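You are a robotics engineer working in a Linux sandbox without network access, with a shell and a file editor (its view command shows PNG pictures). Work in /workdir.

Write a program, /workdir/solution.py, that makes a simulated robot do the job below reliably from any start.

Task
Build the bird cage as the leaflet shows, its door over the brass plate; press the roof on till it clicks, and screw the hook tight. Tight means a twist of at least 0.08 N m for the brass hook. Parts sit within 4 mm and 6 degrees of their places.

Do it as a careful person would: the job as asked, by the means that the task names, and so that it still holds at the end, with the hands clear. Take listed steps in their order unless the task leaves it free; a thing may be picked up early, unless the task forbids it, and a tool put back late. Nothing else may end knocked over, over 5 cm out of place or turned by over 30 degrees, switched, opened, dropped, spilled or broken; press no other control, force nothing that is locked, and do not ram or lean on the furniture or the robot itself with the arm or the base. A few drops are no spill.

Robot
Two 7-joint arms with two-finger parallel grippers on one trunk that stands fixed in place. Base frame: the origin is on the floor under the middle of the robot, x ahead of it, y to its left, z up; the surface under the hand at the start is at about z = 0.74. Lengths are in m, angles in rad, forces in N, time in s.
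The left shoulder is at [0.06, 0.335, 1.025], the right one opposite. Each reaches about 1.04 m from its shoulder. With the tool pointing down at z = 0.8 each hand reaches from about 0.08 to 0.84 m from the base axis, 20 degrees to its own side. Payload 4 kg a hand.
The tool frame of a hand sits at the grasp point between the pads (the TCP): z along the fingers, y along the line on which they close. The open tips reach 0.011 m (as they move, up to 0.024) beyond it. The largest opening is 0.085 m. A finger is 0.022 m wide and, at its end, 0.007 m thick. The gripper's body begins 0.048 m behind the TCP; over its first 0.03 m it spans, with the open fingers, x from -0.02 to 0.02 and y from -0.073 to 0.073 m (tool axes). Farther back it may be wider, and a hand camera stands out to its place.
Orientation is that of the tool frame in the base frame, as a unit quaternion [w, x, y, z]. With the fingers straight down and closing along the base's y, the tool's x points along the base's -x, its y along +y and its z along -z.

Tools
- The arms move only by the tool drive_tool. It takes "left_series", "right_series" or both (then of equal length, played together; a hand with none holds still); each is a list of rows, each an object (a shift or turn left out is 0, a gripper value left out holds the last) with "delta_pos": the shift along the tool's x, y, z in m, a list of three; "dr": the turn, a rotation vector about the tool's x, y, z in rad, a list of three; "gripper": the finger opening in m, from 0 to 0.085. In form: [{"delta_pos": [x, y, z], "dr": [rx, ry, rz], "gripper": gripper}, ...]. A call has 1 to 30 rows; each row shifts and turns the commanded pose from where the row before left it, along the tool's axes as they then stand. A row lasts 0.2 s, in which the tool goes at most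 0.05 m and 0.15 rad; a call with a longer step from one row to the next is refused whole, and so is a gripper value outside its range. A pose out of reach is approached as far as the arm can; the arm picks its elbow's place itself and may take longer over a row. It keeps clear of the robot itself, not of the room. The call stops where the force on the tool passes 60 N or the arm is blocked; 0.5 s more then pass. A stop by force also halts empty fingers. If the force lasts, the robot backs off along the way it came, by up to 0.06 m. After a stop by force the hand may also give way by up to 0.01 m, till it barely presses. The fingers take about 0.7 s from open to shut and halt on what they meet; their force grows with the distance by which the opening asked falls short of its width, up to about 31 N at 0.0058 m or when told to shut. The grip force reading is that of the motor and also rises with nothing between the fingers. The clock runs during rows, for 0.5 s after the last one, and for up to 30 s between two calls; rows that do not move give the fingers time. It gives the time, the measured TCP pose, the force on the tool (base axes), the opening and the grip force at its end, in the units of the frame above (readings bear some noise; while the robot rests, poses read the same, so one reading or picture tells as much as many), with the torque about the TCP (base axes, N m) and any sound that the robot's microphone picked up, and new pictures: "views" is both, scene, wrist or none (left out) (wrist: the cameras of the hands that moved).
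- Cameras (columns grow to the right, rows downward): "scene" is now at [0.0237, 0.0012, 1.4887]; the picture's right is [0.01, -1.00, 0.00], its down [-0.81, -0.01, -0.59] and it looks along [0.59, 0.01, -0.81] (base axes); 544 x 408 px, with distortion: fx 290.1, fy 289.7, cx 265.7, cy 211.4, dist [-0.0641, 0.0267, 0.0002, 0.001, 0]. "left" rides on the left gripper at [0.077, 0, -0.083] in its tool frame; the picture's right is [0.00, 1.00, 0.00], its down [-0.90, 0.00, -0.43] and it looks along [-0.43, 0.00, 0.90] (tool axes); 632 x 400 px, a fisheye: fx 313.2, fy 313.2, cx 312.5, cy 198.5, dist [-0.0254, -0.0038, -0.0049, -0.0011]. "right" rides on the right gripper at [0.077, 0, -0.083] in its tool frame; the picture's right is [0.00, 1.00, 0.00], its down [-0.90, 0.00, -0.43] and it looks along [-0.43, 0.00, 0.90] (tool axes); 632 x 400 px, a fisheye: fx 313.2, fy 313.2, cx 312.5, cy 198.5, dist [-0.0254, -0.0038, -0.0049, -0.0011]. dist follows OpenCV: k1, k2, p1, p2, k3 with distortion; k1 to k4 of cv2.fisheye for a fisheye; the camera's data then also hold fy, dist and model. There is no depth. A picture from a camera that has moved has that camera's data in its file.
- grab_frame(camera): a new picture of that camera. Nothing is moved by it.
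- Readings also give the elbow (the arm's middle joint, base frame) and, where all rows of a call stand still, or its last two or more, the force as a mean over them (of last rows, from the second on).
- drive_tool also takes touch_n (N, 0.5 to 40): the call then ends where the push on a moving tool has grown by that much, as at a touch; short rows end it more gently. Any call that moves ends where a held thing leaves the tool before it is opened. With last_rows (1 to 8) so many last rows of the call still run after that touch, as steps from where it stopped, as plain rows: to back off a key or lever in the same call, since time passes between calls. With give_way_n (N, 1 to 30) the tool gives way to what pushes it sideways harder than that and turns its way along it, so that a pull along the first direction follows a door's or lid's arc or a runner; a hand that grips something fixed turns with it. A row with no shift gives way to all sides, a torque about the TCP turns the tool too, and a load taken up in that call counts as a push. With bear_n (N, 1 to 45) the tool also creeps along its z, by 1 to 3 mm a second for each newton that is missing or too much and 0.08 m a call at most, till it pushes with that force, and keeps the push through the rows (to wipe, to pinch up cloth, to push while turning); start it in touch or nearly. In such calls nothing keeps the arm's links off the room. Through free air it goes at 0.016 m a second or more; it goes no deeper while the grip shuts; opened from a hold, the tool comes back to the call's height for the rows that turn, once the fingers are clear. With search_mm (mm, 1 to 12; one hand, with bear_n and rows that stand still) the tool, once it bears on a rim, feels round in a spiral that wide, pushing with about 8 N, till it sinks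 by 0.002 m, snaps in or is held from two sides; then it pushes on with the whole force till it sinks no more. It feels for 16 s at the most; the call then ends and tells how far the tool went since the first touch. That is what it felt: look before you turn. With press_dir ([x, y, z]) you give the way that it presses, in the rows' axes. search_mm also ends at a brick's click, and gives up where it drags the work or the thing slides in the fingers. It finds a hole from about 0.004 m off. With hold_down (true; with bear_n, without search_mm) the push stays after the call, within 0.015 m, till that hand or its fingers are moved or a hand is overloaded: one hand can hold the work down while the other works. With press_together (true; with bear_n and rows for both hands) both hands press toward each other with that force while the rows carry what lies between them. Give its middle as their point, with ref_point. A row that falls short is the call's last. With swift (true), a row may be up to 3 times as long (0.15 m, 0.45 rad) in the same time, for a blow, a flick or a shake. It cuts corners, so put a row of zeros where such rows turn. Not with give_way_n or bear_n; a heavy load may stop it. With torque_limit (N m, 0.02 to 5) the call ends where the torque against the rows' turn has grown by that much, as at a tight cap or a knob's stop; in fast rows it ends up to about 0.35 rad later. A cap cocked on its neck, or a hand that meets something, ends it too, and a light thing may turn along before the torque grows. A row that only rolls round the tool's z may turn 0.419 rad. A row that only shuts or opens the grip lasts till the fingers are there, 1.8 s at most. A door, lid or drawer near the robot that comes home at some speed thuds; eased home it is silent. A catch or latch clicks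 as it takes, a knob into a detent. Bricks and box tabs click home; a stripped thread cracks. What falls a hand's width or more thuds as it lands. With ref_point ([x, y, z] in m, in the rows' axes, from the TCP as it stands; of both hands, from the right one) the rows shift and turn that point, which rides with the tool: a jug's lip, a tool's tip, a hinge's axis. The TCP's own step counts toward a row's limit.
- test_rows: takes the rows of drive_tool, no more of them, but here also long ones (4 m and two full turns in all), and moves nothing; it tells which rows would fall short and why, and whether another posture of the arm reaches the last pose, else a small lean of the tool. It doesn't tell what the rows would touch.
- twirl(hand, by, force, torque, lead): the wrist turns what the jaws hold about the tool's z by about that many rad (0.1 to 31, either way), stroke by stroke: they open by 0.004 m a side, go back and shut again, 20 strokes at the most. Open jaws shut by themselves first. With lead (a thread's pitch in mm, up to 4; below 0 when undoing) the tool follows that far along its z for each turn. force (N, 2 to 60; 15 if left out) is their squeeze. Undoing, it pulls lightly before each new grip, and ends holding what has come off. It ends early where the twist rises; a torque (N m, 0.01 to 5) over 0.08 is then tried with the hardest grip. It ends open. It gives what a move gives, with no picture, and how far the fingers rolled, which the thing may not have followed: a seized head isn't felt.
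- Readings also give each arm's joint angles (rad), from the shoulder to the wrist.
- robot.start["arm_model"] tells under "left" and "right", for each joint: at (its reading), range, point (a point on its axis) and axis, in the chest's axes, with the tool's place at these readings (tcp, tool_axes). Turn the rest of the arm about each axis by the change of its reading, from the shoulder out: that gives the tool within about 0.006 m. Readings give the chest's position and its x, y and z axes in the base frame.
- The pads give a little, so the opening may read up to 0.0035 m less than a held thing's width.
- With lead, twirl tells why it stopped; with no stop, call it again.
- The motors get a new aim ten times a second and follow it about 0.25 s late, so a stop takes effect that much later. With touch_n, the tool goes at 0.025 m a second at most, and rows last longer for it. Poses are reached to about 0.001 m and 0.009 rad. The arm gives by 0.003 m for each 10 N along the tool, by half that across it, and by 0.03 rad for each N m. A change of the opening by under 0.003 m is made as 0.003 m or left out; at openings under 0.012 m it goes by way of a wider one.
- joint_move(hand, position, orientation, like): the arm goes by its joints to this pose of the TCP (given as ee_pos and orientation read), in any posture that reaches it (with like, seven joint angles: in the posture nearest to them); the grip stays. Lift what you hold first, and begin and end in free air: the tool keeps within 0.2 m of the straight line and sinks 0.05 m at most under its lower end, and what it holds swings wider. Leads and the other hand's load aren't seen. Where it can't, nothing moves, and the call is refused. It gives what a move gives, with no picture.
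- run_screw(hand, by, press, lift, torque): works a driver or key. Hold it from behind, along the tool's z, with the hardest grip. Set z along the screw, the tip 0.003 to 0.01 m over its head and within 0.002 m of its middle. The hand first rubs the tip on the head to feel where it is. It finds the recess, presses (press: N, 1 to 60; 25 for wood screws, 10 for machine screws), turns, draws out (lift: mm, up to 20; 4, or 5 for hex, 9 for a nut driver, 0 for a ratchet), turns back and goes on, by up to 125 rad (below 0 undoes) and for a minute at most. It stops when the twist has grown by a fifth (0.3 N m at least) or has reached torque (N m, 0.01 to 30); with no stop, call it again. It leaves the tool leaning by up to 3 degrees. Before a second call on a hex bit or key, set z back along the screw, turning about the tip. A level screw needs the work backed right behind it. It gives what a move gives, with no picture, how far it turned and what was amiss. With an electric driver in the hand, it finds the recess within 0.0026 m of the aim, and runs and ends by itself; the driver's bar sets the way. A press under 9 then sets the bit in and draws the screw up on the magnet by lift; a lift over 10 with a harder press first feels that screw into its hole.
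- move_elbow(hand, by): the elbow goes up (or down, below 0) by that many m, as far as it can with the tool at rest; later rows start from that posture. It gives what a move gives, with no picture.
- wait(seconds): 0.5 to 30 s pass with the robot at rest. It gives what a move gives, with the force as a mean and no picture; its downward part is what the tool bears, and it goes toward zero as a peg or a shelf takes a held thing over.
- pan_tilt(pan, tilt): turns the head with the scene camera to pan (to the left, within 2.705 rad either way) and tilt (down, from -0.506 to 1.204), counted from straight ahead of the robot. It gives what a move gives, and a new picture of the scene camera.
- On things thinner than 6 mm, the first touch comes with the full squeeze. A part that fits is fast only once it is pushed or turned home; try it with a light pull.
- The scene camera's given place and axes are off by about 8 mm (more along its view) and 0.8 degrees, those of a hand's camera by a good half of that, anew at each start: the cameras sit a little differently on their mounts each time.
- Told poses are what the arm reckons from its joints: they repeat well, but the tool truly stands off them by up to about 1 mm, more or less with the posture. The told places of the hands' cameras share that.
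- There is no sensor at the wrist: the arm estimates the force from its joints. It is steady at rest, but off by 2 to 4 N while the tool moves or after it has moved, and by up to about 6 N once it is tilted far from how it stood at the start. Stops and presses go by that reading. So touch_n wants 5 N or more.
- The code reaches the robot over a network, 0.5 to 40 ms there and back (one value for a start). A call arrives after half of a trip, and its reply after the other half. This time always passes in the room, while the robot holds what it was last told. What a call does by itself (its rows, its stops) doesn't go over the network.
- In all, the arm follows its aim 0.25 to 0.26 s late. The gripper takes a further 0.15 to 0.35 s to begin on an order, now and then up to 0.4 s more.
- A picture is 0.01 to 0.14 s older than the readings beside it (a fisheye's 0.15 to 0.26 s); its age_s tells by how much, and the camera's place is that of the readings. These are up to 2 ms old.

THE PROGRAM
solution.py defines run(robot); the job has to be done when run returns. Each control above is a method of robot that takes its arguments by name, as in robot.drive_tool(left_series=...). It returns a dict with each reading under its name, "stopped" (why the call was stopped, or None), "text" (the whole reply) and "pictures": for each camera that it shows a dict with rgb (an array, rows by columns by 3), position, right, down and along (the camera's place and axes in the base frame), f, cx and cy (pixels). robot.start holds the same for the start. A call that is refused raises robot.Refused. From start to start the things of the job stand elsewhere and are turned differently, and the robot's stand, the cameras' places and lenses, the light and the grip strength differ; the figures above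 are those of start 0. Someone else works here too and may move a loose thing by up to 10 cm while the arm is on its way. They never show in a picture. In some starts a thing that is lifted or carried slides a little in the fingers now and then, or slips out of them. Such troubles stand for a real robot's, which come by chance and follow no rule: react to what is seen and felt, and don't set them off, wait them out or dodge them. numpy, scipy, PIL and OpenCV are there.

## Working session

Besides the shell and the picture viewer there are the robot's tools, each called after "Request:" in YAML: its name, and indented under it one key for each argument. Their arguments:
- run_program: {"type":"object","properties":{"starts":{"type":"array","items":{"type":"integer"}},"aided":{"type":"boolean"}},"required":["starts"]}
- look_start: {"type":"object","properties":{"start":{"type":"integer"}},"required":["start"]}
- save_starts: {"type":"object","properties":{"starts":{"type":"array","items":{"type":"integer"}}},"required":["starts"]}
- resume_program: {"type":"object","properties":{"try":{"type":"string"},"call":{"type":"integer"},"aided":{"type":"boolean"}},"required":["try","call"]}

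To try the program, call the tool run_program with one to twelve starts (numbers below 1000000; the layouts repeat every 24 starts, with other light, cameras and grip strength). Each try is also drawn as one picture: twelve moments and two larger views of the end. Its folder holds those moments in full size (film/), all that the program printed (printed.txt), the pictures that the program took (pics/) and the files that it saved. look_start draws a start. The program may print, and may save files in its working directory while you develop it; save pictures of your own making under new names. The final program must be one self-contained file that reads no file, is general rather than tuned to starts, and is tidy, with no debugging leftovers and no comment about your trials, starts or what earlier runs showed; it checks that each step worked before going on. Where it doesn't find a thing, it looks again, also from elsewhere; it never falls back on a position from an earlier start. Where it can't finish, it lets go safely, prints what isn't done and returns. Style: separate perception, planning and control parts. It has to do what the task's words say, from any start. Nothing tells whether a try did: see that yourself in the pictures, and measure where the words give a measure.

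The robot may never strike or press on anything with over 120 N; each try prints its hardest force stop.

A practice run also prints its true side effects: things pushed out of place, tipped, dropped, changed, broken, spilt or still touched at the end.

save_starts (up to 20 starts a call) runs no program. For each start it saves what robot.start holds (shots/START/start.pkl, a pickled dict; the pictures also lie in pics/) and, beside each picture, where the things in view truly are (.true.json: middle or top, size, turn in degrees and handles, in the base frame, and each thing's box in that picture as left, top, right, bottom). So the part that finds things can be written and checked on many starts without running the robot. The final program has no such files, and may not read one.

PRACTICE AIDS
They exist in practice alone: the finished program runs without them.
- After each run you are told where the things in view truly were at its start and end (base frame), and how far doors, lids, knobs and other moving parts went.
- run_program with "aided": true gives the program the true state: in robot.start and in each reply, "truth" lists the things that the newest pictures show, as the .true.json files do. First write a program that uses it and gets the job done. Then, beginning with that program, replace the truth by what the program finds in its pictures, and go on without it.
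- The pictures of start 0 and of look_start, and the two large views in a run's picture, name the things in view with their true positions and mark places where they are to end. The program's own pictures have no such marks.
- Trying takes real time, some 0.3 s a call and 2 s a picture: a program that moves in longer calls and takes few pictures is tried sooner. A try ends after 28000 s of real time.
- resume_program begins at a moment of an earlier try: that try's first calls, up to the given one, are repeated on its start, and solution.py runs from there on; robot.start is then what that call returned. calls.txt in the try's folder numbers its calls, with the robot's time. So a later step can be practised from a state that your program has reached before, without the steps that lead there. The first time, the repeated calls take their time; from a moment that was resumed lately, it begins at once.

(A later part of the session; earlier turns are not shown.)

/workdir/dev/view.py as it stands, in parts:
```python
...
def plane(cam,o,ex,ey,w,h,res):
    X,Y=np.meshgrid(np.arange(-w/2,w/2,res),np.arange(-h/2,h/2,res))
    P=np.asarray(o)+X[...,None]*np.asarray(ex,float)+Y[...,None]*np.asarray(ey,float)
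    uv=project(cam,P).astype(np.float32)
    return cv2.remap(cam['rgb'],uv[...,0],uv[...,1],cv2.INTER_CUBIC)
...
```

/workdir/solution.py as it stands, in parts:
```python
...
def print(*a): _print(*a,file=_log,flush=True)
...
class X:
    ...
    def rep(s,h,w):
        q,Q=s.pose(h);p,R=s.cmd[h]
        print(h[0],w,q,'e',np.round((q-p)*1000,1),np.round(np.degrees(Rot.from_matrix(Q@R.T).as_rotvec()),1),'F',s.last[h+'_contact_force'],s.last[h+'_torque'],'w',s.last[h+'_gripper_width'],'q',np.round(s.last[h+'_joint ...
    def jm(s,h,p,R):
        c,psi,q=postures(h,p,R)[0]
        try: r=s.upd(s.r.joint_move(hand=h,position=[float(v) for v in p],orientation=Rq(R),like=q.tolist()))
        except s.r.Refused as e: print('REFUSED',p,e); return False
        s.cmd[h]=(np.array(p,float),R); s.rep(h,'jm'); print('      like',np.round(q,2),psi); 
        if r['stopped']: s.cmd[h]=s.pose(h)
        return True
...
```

View /workdir/pics/v.png

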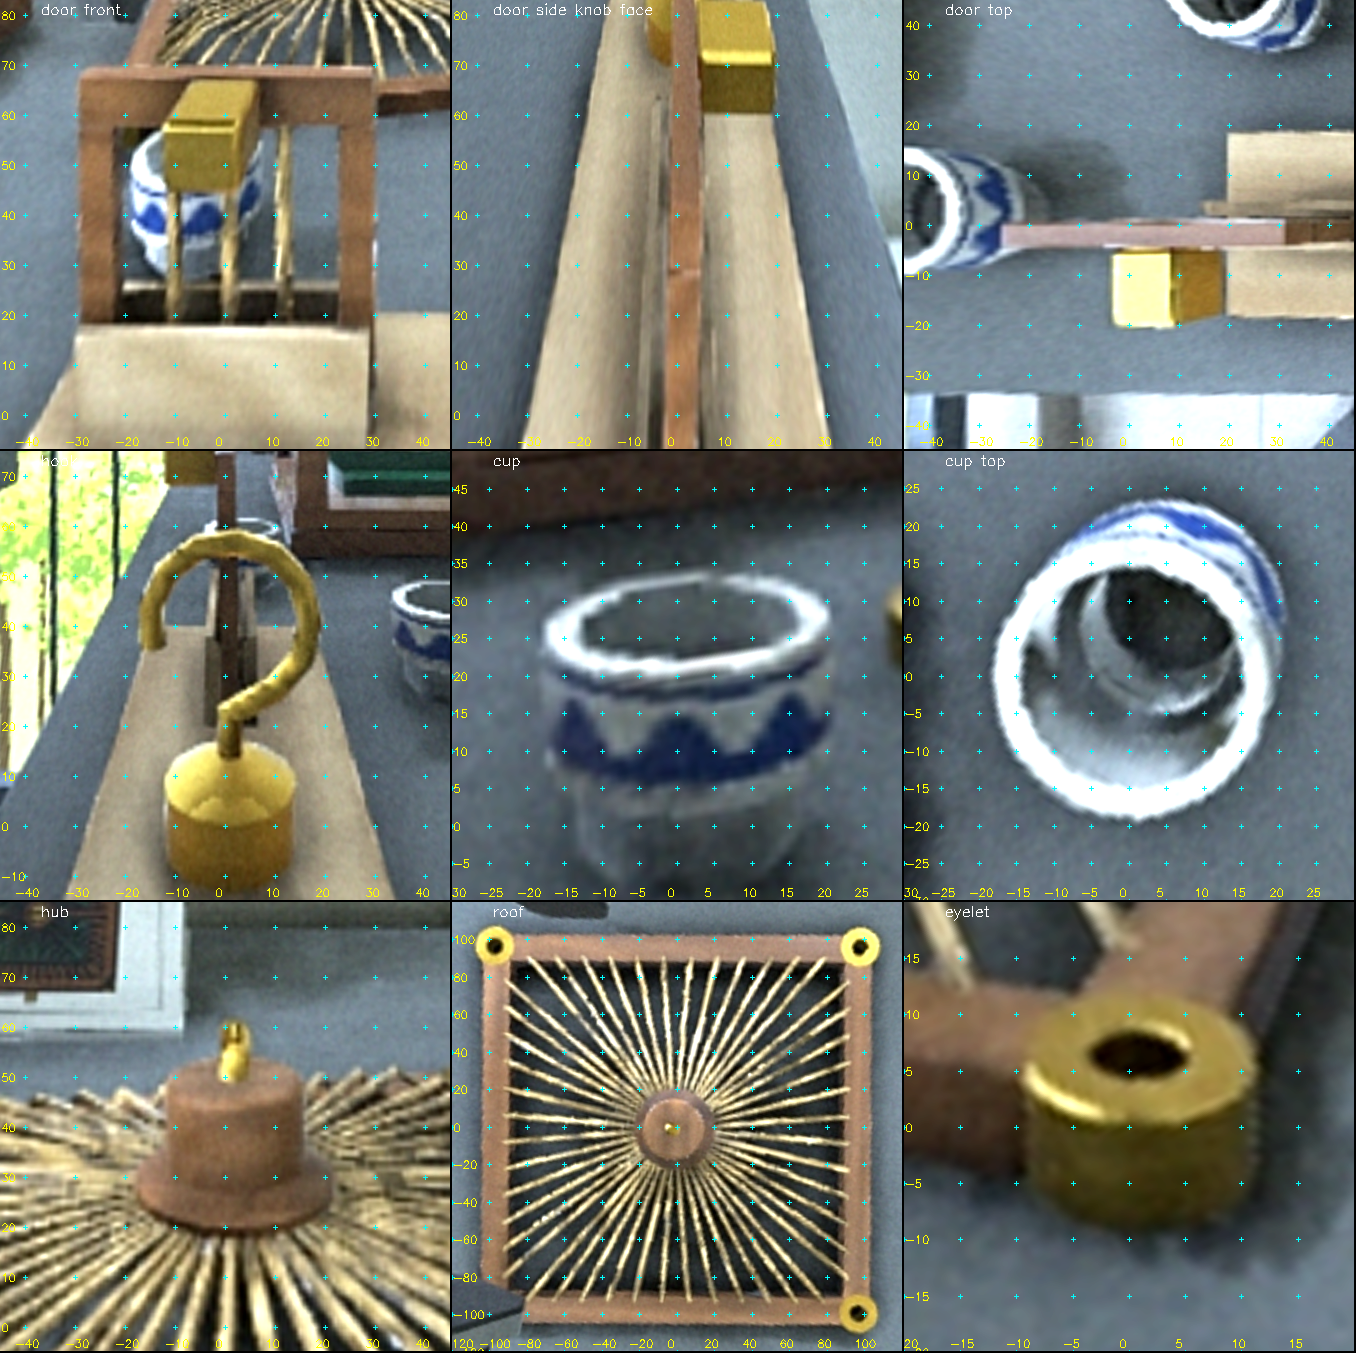

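```bash
cd /workdir
mkdir -p src; cat > src/00_head.py <<'E'
"""Builds the bird cage in the leaflet's order with two arms.

The file has four parts:
  models      the measured shapes of the kit's parts, the hand and the room
  perception  finds parts in the pictures and fits their poses to the edges seen
  planning    arm postures, grips and the place to which the grille rack is drawn
  control     arm moves, and the assembly steps with their checks

Poses are 4 x 4 matrices in the base frame, in metres. Shapes are written in millimetres.
"""
import itertools
import math
from collections import namedtuple

import cv2
import numpy as np
from scipy.ndimage import gaussian_filter1d
from scipy.spatial.transform import Rotation

MM = 0.001
DEG = math.pi / 180
TABLE_Z = 0.74
UP = np.array([0.0, 0.0, 1.0])


def shift(x=0.0, y=0.0, z=0.0):
    pose = np.eye(4)
    pose[:3, 3] = x, y, z
    return pose


def turn(axis, degrees):
    i, j = {"x": (1, 2), "y": (2, 0), "z": (0, 1)}[axis]
    pose = np.eye(4)
    pose[i, i] = pose[j, j] = math.cos(degrees * DEG)
    pose[j, i] = math.sin(degrees * DEG)
    pose[i, j] = -pose[j, i]
    return pose


def twist(six):
    """The pose of a shift and a rotation vector."""
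    pose = shift(*six[:3])
    pose[:3, :3] = Rotation.from_rotvec(six[3:]).as_matrix()
    return pose


def untwist(pose):
    return np.r_[pose[:3, 3], Rotation.from_matrix(pose[:3, :3]).as_rotvec()]


def inverse(pose):
    result = np.eye(4)
    result[:3, :3] = pose[:3, :3].T
    result[:3, 3] = -pose[:3, :3].T @ pose[:3, 3]
    return result


def apply(pose, points):
    return np.asarray(points) @ pose[:3, :3].T + pose[:3, 3]


def unit(vectors):
    return vectors / (np.linalg.norm(vectors, axis=-1, keepdims=True) + 1e-12)


def raised(pose, height):
    return shift(z=height) @ pose


def yaw_of(pose):
    return math.atan2(pose[1, 0], pose[0, 0]) / DEG


def tilt_of(pose):
    return math.acos(min(1.0, pose[2, 2])) / DEG


def upright(x, y, z, yaw):
    return shift(x, y, z) @ turn("z", yaw)


def gap(a, b):
    """Distance (m) and angle (degrees) between two poses."""
    six = untwist(inverse(a) @ b)
    return np.linalg.norm(six[:3]), np.linalg.norm(six[3:]) / DEG


def blend(a, b, share):
    return a @ twist(untwist(inverse(a) @ b) * share)


E
cat > src/10_models.py <<'E'
# ======================================================================================
# Models
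# ======================================================================================

# Colour of each material against the table's grey: log brightness, log(R/B), log(G/R),
# then the spread of each.
MATERIALS = {
    "table": (0.0, 0.0, 0.0, 0.6, 0.14, 0.08),
    "wood": (-0.1, 0.85, -0.42, 0.7, 0.25, 0.13),
    "bamboo": (0.45, 0.80, -0.19, 0.6, 0.25, 0.09),
    "pine": (0.25, 0.55, -0.20, 0.6, 0.20, 0.09),
    "brass": (0.3, 1.45, -0.20, 0.7, 0.45, 0.11),
    "green": (-0.1, -0.25, 0.55, 0.6, 0.25, 0.25),
    "china": (0.8, 0.0, 0.0, 0.35, 0.16, 0.09),
    "blue": (-0.2, -0.7, 0.2, 0.8, 0.5, 0.25),
    "rubber": (-0.7, 0.0, 0.0, 0.6, 0.25, 0.15),
    "hollow": (-0.5, 0.2, -0.05, 0.9, 0.7, 0.3),
    "unknown": (0.0, 0.0, 0.0, 3.0, 3.0, 3.0),
    "hand": (0.0, 0.0, 0.0, 3.0, 3.0, 3.0),
}
MATERIAL = {name: index for index, name in enumerate(MATERIALS)}
COLOURS = np.array(list(MATERIALS.values()), np.float32)

Solid = namedtuple("Solid", "pose half round material traced")


def box(material, x, y, z, traced=True):
    spans = np.array([x, y, z], float) * MM
    return Solid(shift(*spans.mean(1)), abs(spans[:, 1] - spans[:, 0]) / 2, False, material, traced)


def rod(material, start, end, diameter, traced=True):
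    start, end = np.array(start, float) * MM, np.array(end, float) * MM
    pose = shift(*(start + end) / 2)
    pose[:3, :3] = Rotation.align_vectors([end - start], [UP])[0].as_matrix()
    half = np.array([diameter * MM, diameter * MM, np.linalg.norm(end - start)]) / 2
    return Solid(pose, half, True, material, traced)


def disc(material, diameter, z, at=(0, 0), traced=True):
    return rod(material, (*at, z[0]), (*at, z[1]), diameter, traced)


def wire(material, points, diameter):
    return [rod(material, a, b, diameter) for a, b in zip(points, points[1:])]


def copies(solids, yaws):
    return [s._replace(pose=turn("z", yaw) @ s.pose) for yaw in yaws for s in solids]


def both(span):
    return [span, (-span[1], -span[0])]


class Shape:
    """A rigid thing made of boxes and cylinders, with points along its edges."""

    def __init__(self, solids, spacing=4.0):
        self.solids = solids
        self.spacing = spacing * MM
        self.axes = np.array([s.pose[:3, :3] for s in solids])
        self.centres = np.array([s.pose[:3, 3] for s in solids])
        self.halves = np.array([s.half for s in solids])
        self.round = np.array([s.round for s in solids])
        self.materials = np.array([MATERIAL[s.material] for s in solids])
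        extent = np.einsum("mij,mj->mi", abs(self.axes), self.halves)
        self.low, self.high = (self.centres - extent).min(0), (self.centres + extent).max(0)
        self.creases = [edge for s in solids if s.traced for edge in self._creases(s)]

    def _along(self, half):
        count = int(2 * half / self.spacing)
        return ((np.arange(count) + 0.5) * 2 / max(count, 1) - 1) * max(half - MM, 0)

    def _creases(self, solid):
        axes = solid.pose[:3, :3]
        if solid.round:
            if solid.half[0] > 4 * MM:
                count = int(2 * math.pi * solid.half[0] / self.spacing) + 4
                angle = np.arange(count) * 2 * math.pi / count
                out = np.c_[np.cos(angle), np.sin(angle), np.zeros(count)]
                for end in (-1, 1):
                    points = (out + end * UP) * solid.half
                    yield apply(solid.pose, points), np.cross(UP, out) @ axes.T
            return
        for i in range(3):
            steps = self._along(solid.half[i])
            for signs in itertools.product((-1, 1), repeat=2):
                points = np.tile(np.insert(signs, i, 0) * solid.half, (len(steps), 1))
                points[:, i] = steps
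                yield apply(solid.pose, points), np.tile(axes[:, i], (len(steps), 1))

    def edges(self, eye):
        """Edge points and their directions, with the outlines of cylinders seen from eye."""
        edges = list(self.creases)
        for solid in self.solids:
            if solid.round and solid.traced:
                axis, centre = solid.pose[:3, 2], solid.pose[:3, 3]
                side = unit(np.cross(axis, centre - eye)) * solid.half[0]
                line = centre + np.outer(self._along(solid.half[2]), axis)
                edges += [(line + sign * side, np.tile(axis, (len(line), 1))) for sign in (-1, 1)]
        return np.vstack([e[0] for e in edges]), np.vstack([e[1] for e in edges])

    def cast(self, eye, rays):
        """Depth, solid index and face normal of each ray's first hit."""
        start = np.einsum("mji,mj->mi", self.axes, eye - self.centres)[:, None]
        way = rays @ self.axes + 1e-12
        half = self.halves[:, None]
        near = (-np.sign(way) * half - start) / way
        far = (np.sign(way) * half - start) / way
        curved = self.round
        a = (way[curved, :, :2] ** 2).sum(2)
        b = (way[curved, :, :2] * start[curved, :, :2]).sum(2)
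        c = (start[curved, :, :2] ** 2).sum(2) - half[curved, :, 0] ** 2
        root = np.sqrt(np.maximum(b * b - a * c, 0))
        near[curved, :, :2] = ((-b - root) / a)[..., None]
        far[curved, :, :2] = ((-b + root) / a)[..., None]
        entry = near.max(2)
        entry[(entry >= far.min(2)) | (entry <= 0)] = np.inf
        first, each = entry.argmin(0), np.arange(len(rays))
        return entry[first, each], first, self.axes[first, :, near[first, each].argmax(1)]


GROOVE = 95 * MM        # from the cage's middle to the plane of a grille
SILL = 26 * MM          # the grilles stand this high in the frame
RECESS = 18 * MM        # and the floor pan this high
POST_TOP = 179 * MM
PIN_TOP = 189 * MM
PIN = 97.5              # mm from the middle to a pin or eyelet, along each axis

FRAME = Shape(
    [box("wood", (-108, 108), (-108, 108), (0, 18)),
     box("brass", (-106.5, -100), (-30, 30), (18, 26.5))]
    + copies([box("wood", (72, 106), (-106, 72), (18, 26)),
              box("wood", (92, 104), (92, 104), (26, 179)),
              box("wood", (86, 92), (98.5, 104), (26, 179)),
              box("wood", (98.5, 104), (86, 92), (26, 179)),
              box("wood", (86, 91.5), (86, 91.5), (26, 179)),
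              disc("brass", 6.5, (179, 188), (PIN, PIN))], (0, 90, 180, 270)), spacing=6)

PAN = Shape([box("green", (-69, 69), (-69, 69), (0, 3), traced=False)]
            + copies([box("green", (67, 70), (-65, 65), (0, 22))], (0, 90, 180, 270)), spacing=6)

GRILLE_TOP = 148 * MM
BARS = np.arange(-6, 7) * 12.5


def grille(extras, opening=0):
    """x runs along a grille, y through it and z up from its foot."""
    rails = [box("bamboo", (-90, 90), (-3, 3), (136, 148)),
             box("bamboo", (-80, 80), (-3, 3), (78, 85)),
             box("bamboo", (-80, 80), (-3, 3), (0, 10))]
    stiles = [box("bamboo", x, (-3, 3), (0, 136)) for x in both((80, 90))]
    bars = [rod("bamboo", (x, 0, 85 if abs(x) < opening else 10), (x, 0, 136), 3, traced=False)
            for x in BARS]
    return Shape(rails + stiles + bars + extras, spacing=5)


def ring(x):
    angles = np.linspace(0, 2 * math.pi, 17)
    return wire("brass", [(x + 18.5 * math.cos(a), 24 + 18.5 * math.sin(a), 98) for a in angles], 3)


SIDE_GRILLE = grille([box("wood", (-11, 11), (3, 17), (64, 68))]
                     + [box("wood", x, (3, 17), (68, 82)) for x in both((7.5, 11))])
BACK_GRILLE = grille(ring(-45) + ring(45))
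FRONT_GRILLE = grille([box("wood", (-34, 34), (-13, -3), (6, 12))]
                      + [box("wood", x, (-13, -3), (12, 68)) for x in both((30.5, 34))]
                      + [box("wood", x, (-13, -10), (12, 68)) for x in both((26, 30.5))], opening=28)

SHELF = 18 * MM         # top of each holder's base plate
SLOTS = np.array([-83.5, -35, 20, 75]) * MM
RACK = Shape([box("pine", (-100, 100), (-100, 100), (0, 18))]
             + [box("pine", x, (slot / MM + y[0], slot / MM + y[1]), (18, 50), traced=False)
                for slot in SLOTS for x in both((75, 92)) for y in both((3.5, 7.5))], spacing=6)

PERCH = Shape([rod("wood", (-90, 0, 0), (90, 0, 0), 12)])
PERCH_HOLDER = Shape([box("pine", (-80, 80), (-22, 22), (0, 18))])

CUP = Shape([disc("china", 30, (0, 11), traced=False), disc("blue", 37, (11, 27), traced=False),
             disc("china", 37, (27, 31)), disc("hollow", 30, (30, 31.05))], spacing=3)

DOOR = Shape([box("wood", (-29, 29), (-2, 2), (61, 72)), box("wood", (-22, 22), (-2, 2), (0, 8)),
              box("brass", (-6, 6), (-20, -2), (55, 69))]
             + [box("wood", x, (-2, 2), (0, 61)) for x in both((22, 29))]
             + [rod("bamboo", (x, 0, 8), (x, 0, 61), 3, traced=False) for x in (-11, 0, 11)], spacing=3)
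DOOR_HOLDER = Shape([box("pine", (-65, 65), (-30, 30), (0, 18))]
                    + [box("pine", (-54, 4), y, (18, 42)) for y in both((3, 7))])

HOOK = Shape([disc("brass", 26, (0, 14))]
             + wire("brass", [(0, 0, 14), (0, 0, 25)]
                    + [(16 * math.cos(a * DEG), 0, 45 + 16 * math.sin(a * DEG)) for a in range(-60, 211, 30)], 4.5),
             spacing=3)

ROOF = Shape([disc("wood", 39, (30, 35)), disc("wood", 27, (35, 52)), disc("brass", 5.5, (52, 63))]
             + copies([box("wood", (90, 104), (-90, 90), (0, 9)),
                       disc("brass", 21, (0, 10), (PIN, PIN)),
                       disc("hollow", 9, (9, 10.05), (PIN, PIN))]
                      + [rod("bamboo", (17, y / 5, 31), (92, y, 11), 3, traced=False) for y in np.arange(-6, 7) * 14.5],
                      (0, 90, 180, 270)))

TABLE = Shape([box("table", (430, 1120), (-600, 550), (700, 740), traced=False)])


def fingertip(opening):
    """How far the fingertips reach beyond the TCP at this opening."""
    return 0.011 + math.sqrt(0.0572 ** 2 - (opening / 2 - 0.005) ** 2) - 0.0432


def hand_shape(opening):
    """The pads, and a generous hull of the gripper and wrist, in the tool frame."""
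    inner, tip = opening / 2 / MM, fingertip(opening) / MM
    solids = [disc("hand", 84, (-150, -70), traced=False), disc("hand", 96, (-350, -150), traced=False)]
    for side in (-1, 1):
        solids += [box("rubber", (-11, 11), (side * inner, side * (inner + 7)), (tip - 37, tip)),
                   box("hand", (-12, 12), (side * (inner + 7), side * (inner + 20)), (tip - 37, tip - 1), False),
                   box("hand", (-21, 21), (side * min(inner, 20), side * (inner + 45)), (-90, tip - 33), False)]
    return Shape(solids, spacing=2)


E
cat > src/20_vision.py <<'E'
# ======================================================================================
# Perception: pictures, and the fitting of shapes to their edges
# ======================================================================================

# The hand camera as told, in the tool frame.
MOUNT = shift(0.0772, 0, -0.0832) @ turn("y", -25.45) @ turn("z", 90)


def spread(*mm_and_degrees):
    """How far a pose may be off, along and about its own x, y and z; 0 holds it fixed."""
    return np.array(mm_and_degrees, float) * [MM, MM, MM, DEG, DEG, DEG]


ARM_ERROR = spread(0.7, 0.7, 0.7, 0.12, 0.12, 0.12)
MOUNT_ERROR = spread(4, 4, 5, 0.5, 0.5, 0.5)


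class Thing:
    """A shape at a pose; the pose is None while it is unknown."""

    def __init__(self, name, shape, pose=None):
        self.name, self.shape, self.pose = name, shape, pose


class Camera:
    """What is learnt about one camera: its mounting error and its colour cast."""

    def __init__(self, name):
        self.name = name
        self.pose = np.eye(4)
        self.grey = None


class Picture:
    """One picture. Its pose is the error of the arm that carried the camera."""

    def __init__(self, data, camera, opening=None):
        self.data, self.camera = data, camera
        self.rgb = data["rgb"].astype(np.float32)
        u, _, vt = np.linalg.svd(np.array([data["right"], data["down"], data["along"]]).T)
        self.told = shift(*data["position"])
        self.told[:3, :3] = u @ vt
        self.pose = np.eye(4)
        self.pads = None if opening is None else hand_shape(opening)
        self.grey = None

    @property
    def carrier(self):
        return self.told @ self.pose

    @property
    def tool(self):
        return self.carrier @ inverse(MOUNT)

    @property
    def view(self):
        return self.carrier @ self.camera.pose

    def project(self, points):
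        """Pixel positions of points, and which of them lie in the picture."""
        x, y, z = np.moveaxis(apply(inverse(self.view), points), -1, 0)
        data, k = self.data, self.data["dist"]
        radius = np.hypot(x, y) + 1e-12
        angle = np.arctan2(radius, z)
        if data["model"] == "fisheye":
            a2 = np.minimum(angle, 1.2) ** 2
            scale = angle * (1 + a2 * (k[0] + a2 * (k[1] + a2 * (k[2] + a2 * k[3])))) / radius
            u, v = x * scale, y * scale
        else:
            a, b = x / np.maximum(z, 1e-3), y / np.maximum(z, 1e-3)
            r2 = a * a + b * b
            scale = 1 + r2 * (k[0] + r2 * (k[1] + r2 * k[4]))
            u = a * scale + 2 * k[2] * a * b + k[3] * (r2 + 2 * a * a)
            v = b * scale + 2 * k[3] * a * b + k[2] * (r2 + 2 * b * b)
        pixels = np.stack([data["f"] * u + data["cx"], data["fy"] * v + data["cy"]], -1)
        height, width = self.rgb.shape[:2]
        inside = (angle < 1.02) & (pixels > 3).all(-1) & (pixels < (width - 4, height - 4)).all(-1)
        return pixels, inside

    def sample(self, pixels):
        pixels = np.clip(pixels, -10, 2000).astype(np.float32)
        return cv2.remap(self.rgb, pixels, None, cv2.INTER_CUBIC, borderMode=cv2.BORDER_REPLICATE)

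    def tones(self, colours):
        """Colours in the terms of MATERIALS."""
        if self.grey is None:
            self.grey = self._table_grey()
        return raw_tones(colours) - self.grey

    def _table_grey(self):
        x, y = np.meshgrid(np.arange(0.44, 1.0, 0.006), np.arange(-0.58, 0.54, 0.006))
        pixels, inside = self.project(np.dstack([x, y, np.full_like(x, TABLE_Z)]))
        tones = raw_tones(self.sample(pixels))[inside]
        grey = np.array([4.4, -0.15, 0.08], np.float32) if self.camera.grey is None else self.camera.grey
        for width in (0.3, 0.2, 0.12, 0.1):
            alike = abs(tones[:, 1:] - grey[1:]).max(1) < width
            if alike.sum() > 300:
                grey = np.median(tones[alike], 0)
        self.camera.grey = grey
        return grey


def raw_tones(colours):
    r, g, b = np.moveaxis(np.log(np.maximum(colours, 0) + 6), -1, 0)
    return np.stack([0.3 * r + 0.55 * g + 0.15 * b, r - b, g - r], -1)


def likeness(tones, colours):
    """0 to 1: how well tones agree with rows of COLOURS."""
    return np.exp(-0.5 * (((tones - colours[..., :3]) / colours[..., 3:]) ** 2).sum(-1))


def first_hits(things, eye, rays):
    """Depth, material and face normal of what each ray meets first."""
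    depth = np.full(len(rays), 10.0)
    material = np.full(len(rays), MATERIAL["unknown"])
    normal = np.zeros((len(rays), 3))
    for thing in things:
        shape = thing.shape
        start, ways = apply(inverse(thing.pose), eye), rays @ thing.pose[:3, :3] + 1e-12
        a, b = (shape.low - start) / ways, (shape.high - start) / ways
        entry = np.maximum(np.minimum(a, b).max(1), 0)
        near = np.flatnonzero((entry < np.maximum(a, b).min(1)) & (entry < depth))
        if len(near):
            distance, solid, face = shape.cast(start, ways[near])
            hit = distance < depth[near]
            depth[near[hit]] = distance[hit]
            material[near[hit]] = shape.materials[solid[hit]]
            normal[near[hit]] = face[hit] @ thing.pose[:3, :3].T
    return depth, material, normal


class Trace:
    """The edges of one thing that one picture should show, and the evidence across each."""
    STEP = 0.5

    def __init__(self, picture, thing, scenery, reach):
        self.picture, self.thing = picture, thing
        self._select(scenery)
        if len(self.points):
            self._scan(reach)

    def _select(self, scenery):
        picture, pose = self.picture, self.thing.pose
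        eye = picture.view[:3, 3]
        local, tangent = self.thing.shape.edges(apply(inverse(pose), eye))
        points, tangent = apply(pose, local), tangent @ pose[:3, :3].T
        across = np.cross(unit(points - eye), tangent)
        keep = picture.project(points)[1] & (np.linalg.norm(across, axis=1) > 0.25)
        local, points, tangent, across = local[keep], points[keep], tangent[keep], unit(across[keep])
        distance = np.linalg.norm(points - eye, axis=1)
        steps = np.array([-1.8, -0.15, 0.15, 1.8])[:, None, None] / picture.data["f"]
        rays = unit(unit(points - eye) + steps * across).reshape(-1, 3)
        depth, material, normal = (a.reshape(4, len(points), *a.shape[1:]) for a in first_hits(scenery, eye, rays))

        def same_face(i, j):
            return (material[i] == material[j]) & (np.linalg.norm(abs(normal[i]) - abs(normal[j]), axis=1) < 0.3)

        keep = abs(depth[1:3].min(0) - distance) < 1.5 * MM
        keep &= same_face(0, 1) & same_face(2, 3) & ~same_face(1, 2)
        keep &= (material != MATERIAL["hand"]).all(0) & (depth.min(0) > distance - 12 * MM)
        self.points, self.sides = local[keep], material[1:3, keep]
        self.tangent, self.across = tangent[keep], across[keep]

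    def _scan(self, reach):
        picture, points = self.picture, apply(self.thing.pose, self.points)
        self.pixels = picture.project(points)[0]
        along = unit(picture.project(points + 1e-4 * self.tangent)[0] - self.pixels)
        self.normal = along[:, ::-1] * (1, -1)
        side = picture.project(points + 1e-4 * self.across)[0] - self.pixels
        self.normal *= np.sign((self.normal * side).sum(1))[:, None]
        offsets = np.arange(-reach - 2, reach + 2.01, self.STEP)
        lines = self.pixels[:, None] + offsets[:, None] * self.normal[:, None]
        colours = np.mean([picture.sample(lines + k * along[:, None]) for k in (-2, -1, 0, 1, 2)], 0)
        self.offsets = offsets[4:-4]
        slope = np.linalg.norm(colours[:, 2:] - colours[:, :-2], axis=2)
        before, slope, after = slope[:, 2:-4], slope[:, 3:-3], slope[:, 4:-2]
        peak = (slope >= before) & (slope > after)
        self.places = self.offsets + self.STEP * peak * (after - before) / (2 * (2 * slope - before - after) + 1e-6)
        tones = picture.tones(colours)
        plausible = [0.12 + likeness(tones[:, part], COLOURS[materials][:, None]) ** 0.5
                     for part, materials in zip((slice(1, -7), slice(7, -1)), self.sides)]
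        contrast = (slope / (0.14 * colours[:, 4:-4].mean(2) + 6)) ** 2
        self.evidence = peak * contrast / (1 + contrast) * plausible[0] * plausible[1]

    def linearise(self):
        """Where each edge lies across its scan line now, and how that changes as it moves."""
        points = apply(self.thing.pose, self.points)
        moved = points + 1e-5 * np.vstack([np.zeros(3), np.eye(3)])[:, None]
        offsets = ((self.picture.project(moved)[0] - self.pixels) * self.normal).sum(2)
        return points, offsets[0], (offsets[1:] - offsets[0]).T / 1e-5


class Fit:
    """Adjusts the poses of things, cameras and pictures till the shapes' edges meet those seen.

    free maps each of them to its spread; targets are the things whose edges are used.
    """
    NOISE = 1.0     # pixels; more than one edge point's error, as neighbours err alike

    def __init__(self, pictures, targets, scenery, free, fingers=False):
        self.pictures, self.targets, self.free, self.fingers = pictures, targets, free, fingers
        self.scenery = [t for t in scenery if t not in targets and t.pose is not None] + targets
        self.prior = {item: item.pose for item in free}
        self.scale = np.concatenate(list(free.values()))
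        self.state = np.zeros(len(self.scale))
        self.traces, self.found = [], []
        self.information = np.eye(len(self.scale))

    def _set(self, state):
        self.state = state
        for item, six in zip(self.free, (state * self.scale).reshape(-1, 6)):
            item.pose = self.prior[item] @ twist(six)

    def _trace(self, reach):
        self.traces = []
        for picture in self.pictures:
            hand = [] if picture.pads is None else [Thing("pads", picture.pads, picture.tool)]
            for thing in self.targets + (hand if self.fingers else []):
                trace = Trace(picture, thing, self.scenery + hand, reach)
                if len(trace.points):
                    self.traces.append(trace)

    def _linearise(self):
        offsets, rows = [], []
        for trace in self.traces:
            picture, riding = trace.picture, trace.thing not in self.targets
            if riding:
                trace.thing.pose = picture.tool
            points, offset, gradient = trace.linearise()
            movers = {trace.thing: (trace.thing.pose, 1), picture.camera: (picture.view, -1)}
            if not riding:
                movers[picture] = (picture.carrier, -1)
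            block = np.zeros((len(points), len(self.free), 6))
            for index, item in enumerate(self.free):
                if item in movers:
                    pose, sign = movers[item]
                    axes = (pose @ inverse(item.pose) @ self.prior[item])[:3, :3]
                    block[:, index] = sign * np.c_[gradient @ axes, np.cross(points - pose[:3, 3], gradient) @ axes]
            offsets.append(offset)
            rows.append(block.reshape(len(points), -1) * self.scale)
        return np.concatenate(offsets), np.vstack(rows)

    def search(self, reach=14):
        """Draws many poses from the spreads and narrows down on those with most evidence."""
        self._trace(reach)
        if not self.traces:
            return self
        offsets, rows = self._linearise()
        evidence = np.vstack([trace.evidence for trace in self.traces])
        some = slice(None, None, len(rows) // 400 + 1)
        offsets, rows, evidence = offsets[some], rows[some], evidence[some]
        chance = np.random.default_rng(0)
        draws = self.state + 1.2 * chance.standard_normal((3000, len(self.state))) * (self.scale > 0)
        draws[0] = self.state
        for blur in (reach / 5, reach / 7, reach / 10, 1.0, 0.7):
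            smooth = gaussian_filter1d(evidence, blur / Trace.STEP, axis=1, mode="constant")
            smooth = np.log(0.15 + smooth * 2.5 * blur / Trace.STEP)
            smooth = np.pad(smooth - smooth.mean(1, keepdims=True), ((0, 0), (1, 1)))
            bins = np.rint((offsets + (draws - self.state) @ rows.T + reach) / Trace.STEP).astype(int) + 1
            score = smooth[np.arange(len(rows)), np.clip(bins, 0, smooth.shape[1] - 1)].sum(1)
            best = draws[np.argsort(2 * (draws ** 2).sum(1) - score)[:40]]
            steps = best[chance.integers(40, size=1500)] - best[chance.integers(40, size=1500)]
            draws = np.vstack([best, best[chance.integers(40, size=1500)] + steps * chance.random((1500, 1))])
        self._set(best[0])
        return self

    def refine(self, widths=(2.0, 1.5, 1.0)):
        """Least squares on the nearest good edges, taken from ever narrower bands."""
        for band in (widths, (0.8, 0.7, 0.6)):
            self._trace(math.ceil(3 * band[0]))
            if not self.traces:
                break
            evidence = np.vstack([trace.evidence for trace in self.traces])
            places = np.vstack([trace.places for trace in self.traces])
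            for width in np.repeat(band, 2):
                offsets, rows = self._linearise()
                misses = places - offsets[:, None]
                weights = evidence * np.exp(-0.5 * (misses / width) ** 2)
                best = np.arange(len(rows)), weights.argmax(1)
                miss, weight = misses[best], weights[best] / self.NOISE ** 2
                self.information = rows.T @ (rows * weight[:, None]) + np.eye(len(self.state))
                self._set(self.state + np.linalg.solve(self.information, rows.T @ (weight * miss) - self.state))
            hits = (abs(miss) < 1.0) & (evidence[best] > 0.2)
            self.found = np.split(hits, np.cumsum([len(trace.points) for trace in self.traces])[:-1])
        return self

    def support(self, thing, picture=None):
        """The share of a thing's edges against other materials that was found where it should be."""
        hits = [found[trace.sides[0] != trace.sides[1]] for trace, found in zip(self.traces, self.found)
                if trace.thing is thing and picture in (None, trace.picture)]
        hits = np.concatenate(hits + [np.zeros(5, bool)])
        return hits.mean()


E
cat > dev/lib.py <<'E'
import glob,pickle,sys,os
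for _f in sorted(glob.glob('/workdir/src/*.py')): exec(compile(open(_f).read(),_f,'exec'))
np.set_printoptions(suppress=True,precision=2,linewidth=170)
def load(p): return pickle.load(open(p,'rb'))
def path(p):
    if p.endswith('.pkl'): return p
    r,n=p.split('/'); return glob.glob(f'/workdir/runs/{int(r):03d}_*/{n}.pkl')[0]
def pic(p,cams):
    d=load(path(p)); h=d['cam']; P=Picture(d,cams[h],d['state'].get(h+'_gripper_width')); P.name=p; return P
def save(p,im): cv2.imwrite(p,np.ascontiguousarray(im[:,:,::-1]))
def sheet(ims,n=3,p='/workdir/pics/v.png'):
    H=max(i.shape[0] for i in ims);W=max(i.shape[1] for i in ims)
    ims=[np.pad(i,((0,H-i.shape[0]+2),(0,W-i.shape[1]+2),(0,0))) for i in ims]
    while len(ims)%n: ims.append(ims[0]*0)
    save(p,np.vstack([np.hstack(ims[i:i+n]) for i in range(0,len(ims),n)]))
def overlay(fit,P,s=2,crop=None,size=None,only=None):
    tr=[(t,f) for t,f in zip(fit.traces,fit.found) if t.picture is P]
    im=P.data['rgb']; g=min(2.0,110/np.median(im)); im=np.clip(im*g,0,255).astype(np.uint8)
    x0=y0=0
    if crop:
        px=np.vstack([t.pixels for t,f in tr if only is None or t.thing in only] or [np.array([[0,0],[631,399]])]); lo=np.maximum(px.min(0)-12,0).astype(int); hi=(px.max(0)+12).astype(int)
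        x0,y0=lo; im=im[y0:hi[1],x0:hi[0]]; s=min(size/max(im.shape[:2]),6)
    im=cv2.resize(im,None,fx=s,fy=s,interpolation=cv2.INTER_CUBIC)
    for t,f in tr:
        px=(P.project(apply(t.thing.pose,t.points))[0]-(x0,y0)+0.5)*s-0.5
        for p,ok in zip(px,f): cv2.circle(im,(int(p[0]*16),int(p[1]*16)),16,(0,255,0) if ok else (255,0,0),-1,cv2.LINE_AA,4)
    return im[::-1,::-1].copy() if P.pads is not None else im
def mmdeg(T): return untwist(T)/spread(1,1,1,1,1,1)
def grid(P,T,w,h,px=500,step=10,o2=(0,0),plane='xy',off=0,label='',gain=None):
    """rectified view of a plane of pose T (mm)"""
    res=w/px; U,V=np.meshgrid(o2[0]-w/2+np.arange(px)*res,o2[1]+h/2-np.arange(int(h/res))*res)
    L=np.full(U.shape+(3,),float(off)); L[...,'xyz'.index(plane[0])]=U; L[...,'xyz'.index(plane[1])]=V
    im=P.sample(P.project(apply(T,L*MM))[0]); im=np.clip(im*(gain or min(2.5,120/np.median(im))),0,255).astype(np.uint8); H=im.shape[0]
    us=np.arange(np.ceil((o2[0]-w/2)/step),(o2[0]+w/2)/step)*step; vs=np.arange(np.ceil((o2[1]-h/2)/step),(o2[1]+h/2)/step)*step
    k=max(1,int(np.ceil(30*res/step)))
    for u in us:
        X=int(round((u-o2[0]+w/2)/res))
        if round(u/step)%k==0: cv2.putText(im,'%d'%u,(X-10,H-4),0,0.36,(255,255,0),1)
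        for v in vs: cv2.drawMarker(im,(X,int(round((h/2-(v-o2[1]))/res))),(0,255,255),cv2.MARKER_CROSS,4,1)
    for v in vs: cv2.putText(im,'%d'%v,(1,int(round((h/2-(v-o2[1]))/res))+4),0,0.36,(255,255,0),1)
    cv2.putText(im,label,(40,14),0,0.5,(255,255,255),1)
    return im
E
cat > /tmp/a.py <<'E'
exec(open('/workdir/dev/lib.py').read())
import time
for s in range(4):
    d=load(f'shots/{s}/start.pkl')
    for h in ('left','right'):
        m=d['arm_model'][h];T=shift(*(np.array(m['tcp'])+d['chest position']));T[:3,:3]=np.array(m['tool_axes']).T
        print(mmdeg(inverse(T@MOUNT)@Picture(d['pictures'][h],None).told),end=' ')
    print()
cams={h:Camera(h) for h in('left','right','scene')}
frame=Thing('frame',FRAME,upright(0.615,-0.02,0.74,0)); table=Thing('table',TABLE,np.eye(4))
for h,names in (('left',['4/post0','4/post1','4/post2','4/post3','4/post4','3/pan0','3/rack0','5/held2']),('right',['3/frame0','3/frame1','6/panR','3/cup0','3/roof0','7/d2'])):
    P=[pic(n,cams) for n in names]; t=time.time()
    f=Fit(P[:2],[frame],[table],{cams[h]:MOUNT_ERROR},fingers=True).search(20).refine()
    print(h,mmdeg(cams[h].pose),time.time()-t)
    for fing in (True,False):
        f=Fit(P,[frame],[table],{cams[h]:MOUNT_ERROR,**{p:ARM_ERROR for p in P}},fingers=fing).refine()
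        print(h,fing,mmdeg(cams[h].pose),time.time()-t)
        for p in P: print('   ',p.name,mmdeg(p.pose),round(f.support(frame,p),2),p.grey)
        if fing and h=='left': ims=[overlay(f,p,1.5) for p in P[:2]]
        if fing and h=='right': ims+=[overlay(f,p,1.5) for p in P[1:3]]
        for p in P: p.pose=np.eye(4)
sheet(ims,2)
E
python3 /tmp/a.py
```

```text
[ 0.43 -0.44  0.01  0.   -0.02  0.02] [-0.83 -0.1  -0.12 -0.   -0.02  0.  ] 
[ 0.69 -0.26  0.16 -0.09 -0.05 -0.03] [-0.6  -0.44 -0.21 -0.1  -0.05 -0.01] 
[-0.43  0.09  0.19  0.04  0.12 -0.02] [-0.04  0.84  0.68  0.02  0.13 -0.02] 
[ 0.53  0.09  0.5  -0.05  0.03  0.01] [-0.2  -0.41 -0.38 -0.05  0.    0.03] 
left [ 2.72  3.15 -2.18 -0.25 -0.5   0.07] 0.39034366607666016
left True [ 2.44  3.01 -2.41 -0.32 -0.38  0.02] 1.2121350765228271
    4/post0 [-0.58  0.02  0.52  0.01 -0.04  0.06] 0.75 [ 4.58 -0.14  0.07]
    4/post1 [ 0.3   0.21  1.2   0.08 -0.04  0.09] 0.84 [ 4.31 -0.12  0.06]
    4/post2 [-0.08 -0.44  0.48 -0.01  0.01  0.06] 0.83 [ 4.63 -0.12  0.06]
    4/post3 [-0.15 -0.06  0.84  0.06 -0.06  0.04] 0.75 [ 4.55 -0.13  0.06]
    4/post4 [-0.04 -0.1   0.77  0.06 -0.02 -0.01] 0.67 [ 4.59 -0.13  0.06]
    3/pan0 [ 0.34 -0.64 -0.2   0.04  0.05  0.01] 0.92 [ 4.3  -0.12  0.07]
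    3/rack0 [-0.2  -0.28 -0.22 -0.05 -0.01  0.06] 0.75 [ 4.68 -0.14  0.07]
    5/held2 [ 0.66  1.1   0.91 -0.1   0.19 -0.23] 0.58 [ 4.58 -0.14  0.07]
left False [ 2.83  2.62 -0.85 -0.34 -0.47  0.02] 1.9824674129486084
    4/post0 [-0.54  0.03 -0.11  0.01 -0.06  0.04] 0.76 [ 4.58 -0.14  0.07]
    4/post1 [ 0.2   0.23  0.65  0.03 -0.01  0.05] 0.86 [ 4.31 -0.12  0.06]
    4/post2 [ 0.02 -0.27 -0.27  0.01 -0.03  0.05] 0.82 [ 4.63 -0.12  0.06]
    4/post3 [-0.1  -0.13 -0.04  0.04 -0.04  0.04] 0.74 [ 4.55 -0.13  0.06]
    4/post4 [ 0.01 -0.1   0.02  0.05 -0.    0.01] 0.66 [ 4.59 -0.13  0.06]
    3/pan0 [ 0.11 -0.72 -0.44  0.02  0.01 -0.01] 0.89 [ 4.3  -0.12  0.07]
    3/rack0 [-0.32 -0.17 -0.61 -0.04 -0.04  0.04] 0.74 [ 4.68 -0.14  0.07]
    5/held2 [ 0.63  1.12  0.82 -0.11  0.16 -0.22] 0.56 [ 4.58 -0.14  0.07]
right [-1.11 -4.27 -2.62 -0.11  0.36  0.49] 0.388322114944458
right True [-0.83 -4.63 -1.98 -0.11  0.12  0.32] 0.9309322834014893
    3/frame0 [ 0.13  0.13 -0.04 -0.07  0.04 -0.02] 0.72 [ 4.52 -0.22  0.13]
    3/frame1 [ 0.75 -0.66 -0.31  0.07  0.09  0.  ] 0.59 [ 4.48 -0.22  0.13]
    6/panR [-0.58 -0.23  0.16  0.05 -0.03 -0.05] 0.31 [ 4.39 -0.2   0.13]
    3/cup0 [ 0.23 -0.62  0.27  0.09 -0.03 -0.03] 0.55 [ 4.12 -0.21  0.13]
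    3/roof0 [-0.32 -0.98  0.11 -0.06 -0.1  -0.07] 0.51 [ 4.41 -0.21  0.13]
    7/d2 [-0.2  -0.84  0.05  0.1  -0.02  0.11] 0.06 [ 4.52 -0.22  0.13]
right False [-0.89 -6.73 -1.39 -0.32  0.1   0.33] 1.395477533340454
    3/frame0 [ 0.27  0.75  0.15 -0.07  0.06 -0.05] 0.71 [ 4.52 -0.22  0.13]
    3/frame1 [ 0.82 -0.42 -0.29  0.03  0.11 -0.  ] 0.58 [ 4.48 -0.22  0.13]
    6/panR [-0.51 -0.07  0.21  0.01 -0.01 -0.05] 0.36 [ 4.39 -0.2   0.13]
    3/cup0 [ 0.31  0.24  0.11  0.01 -0.01  0.02] 0.51 [ 4.12 -0.21  0.13]
    3/roof0 [-0.31 -0.05  0.09 -0.05 -0.05  0.01] 0.49 [ 4.41 -0.21  0.13]
    7/d2 [-0.58 -0.51 -0.26  0.06 -0.1   0.07] 0.09 [ 4.52 -0.22  0.13]
```

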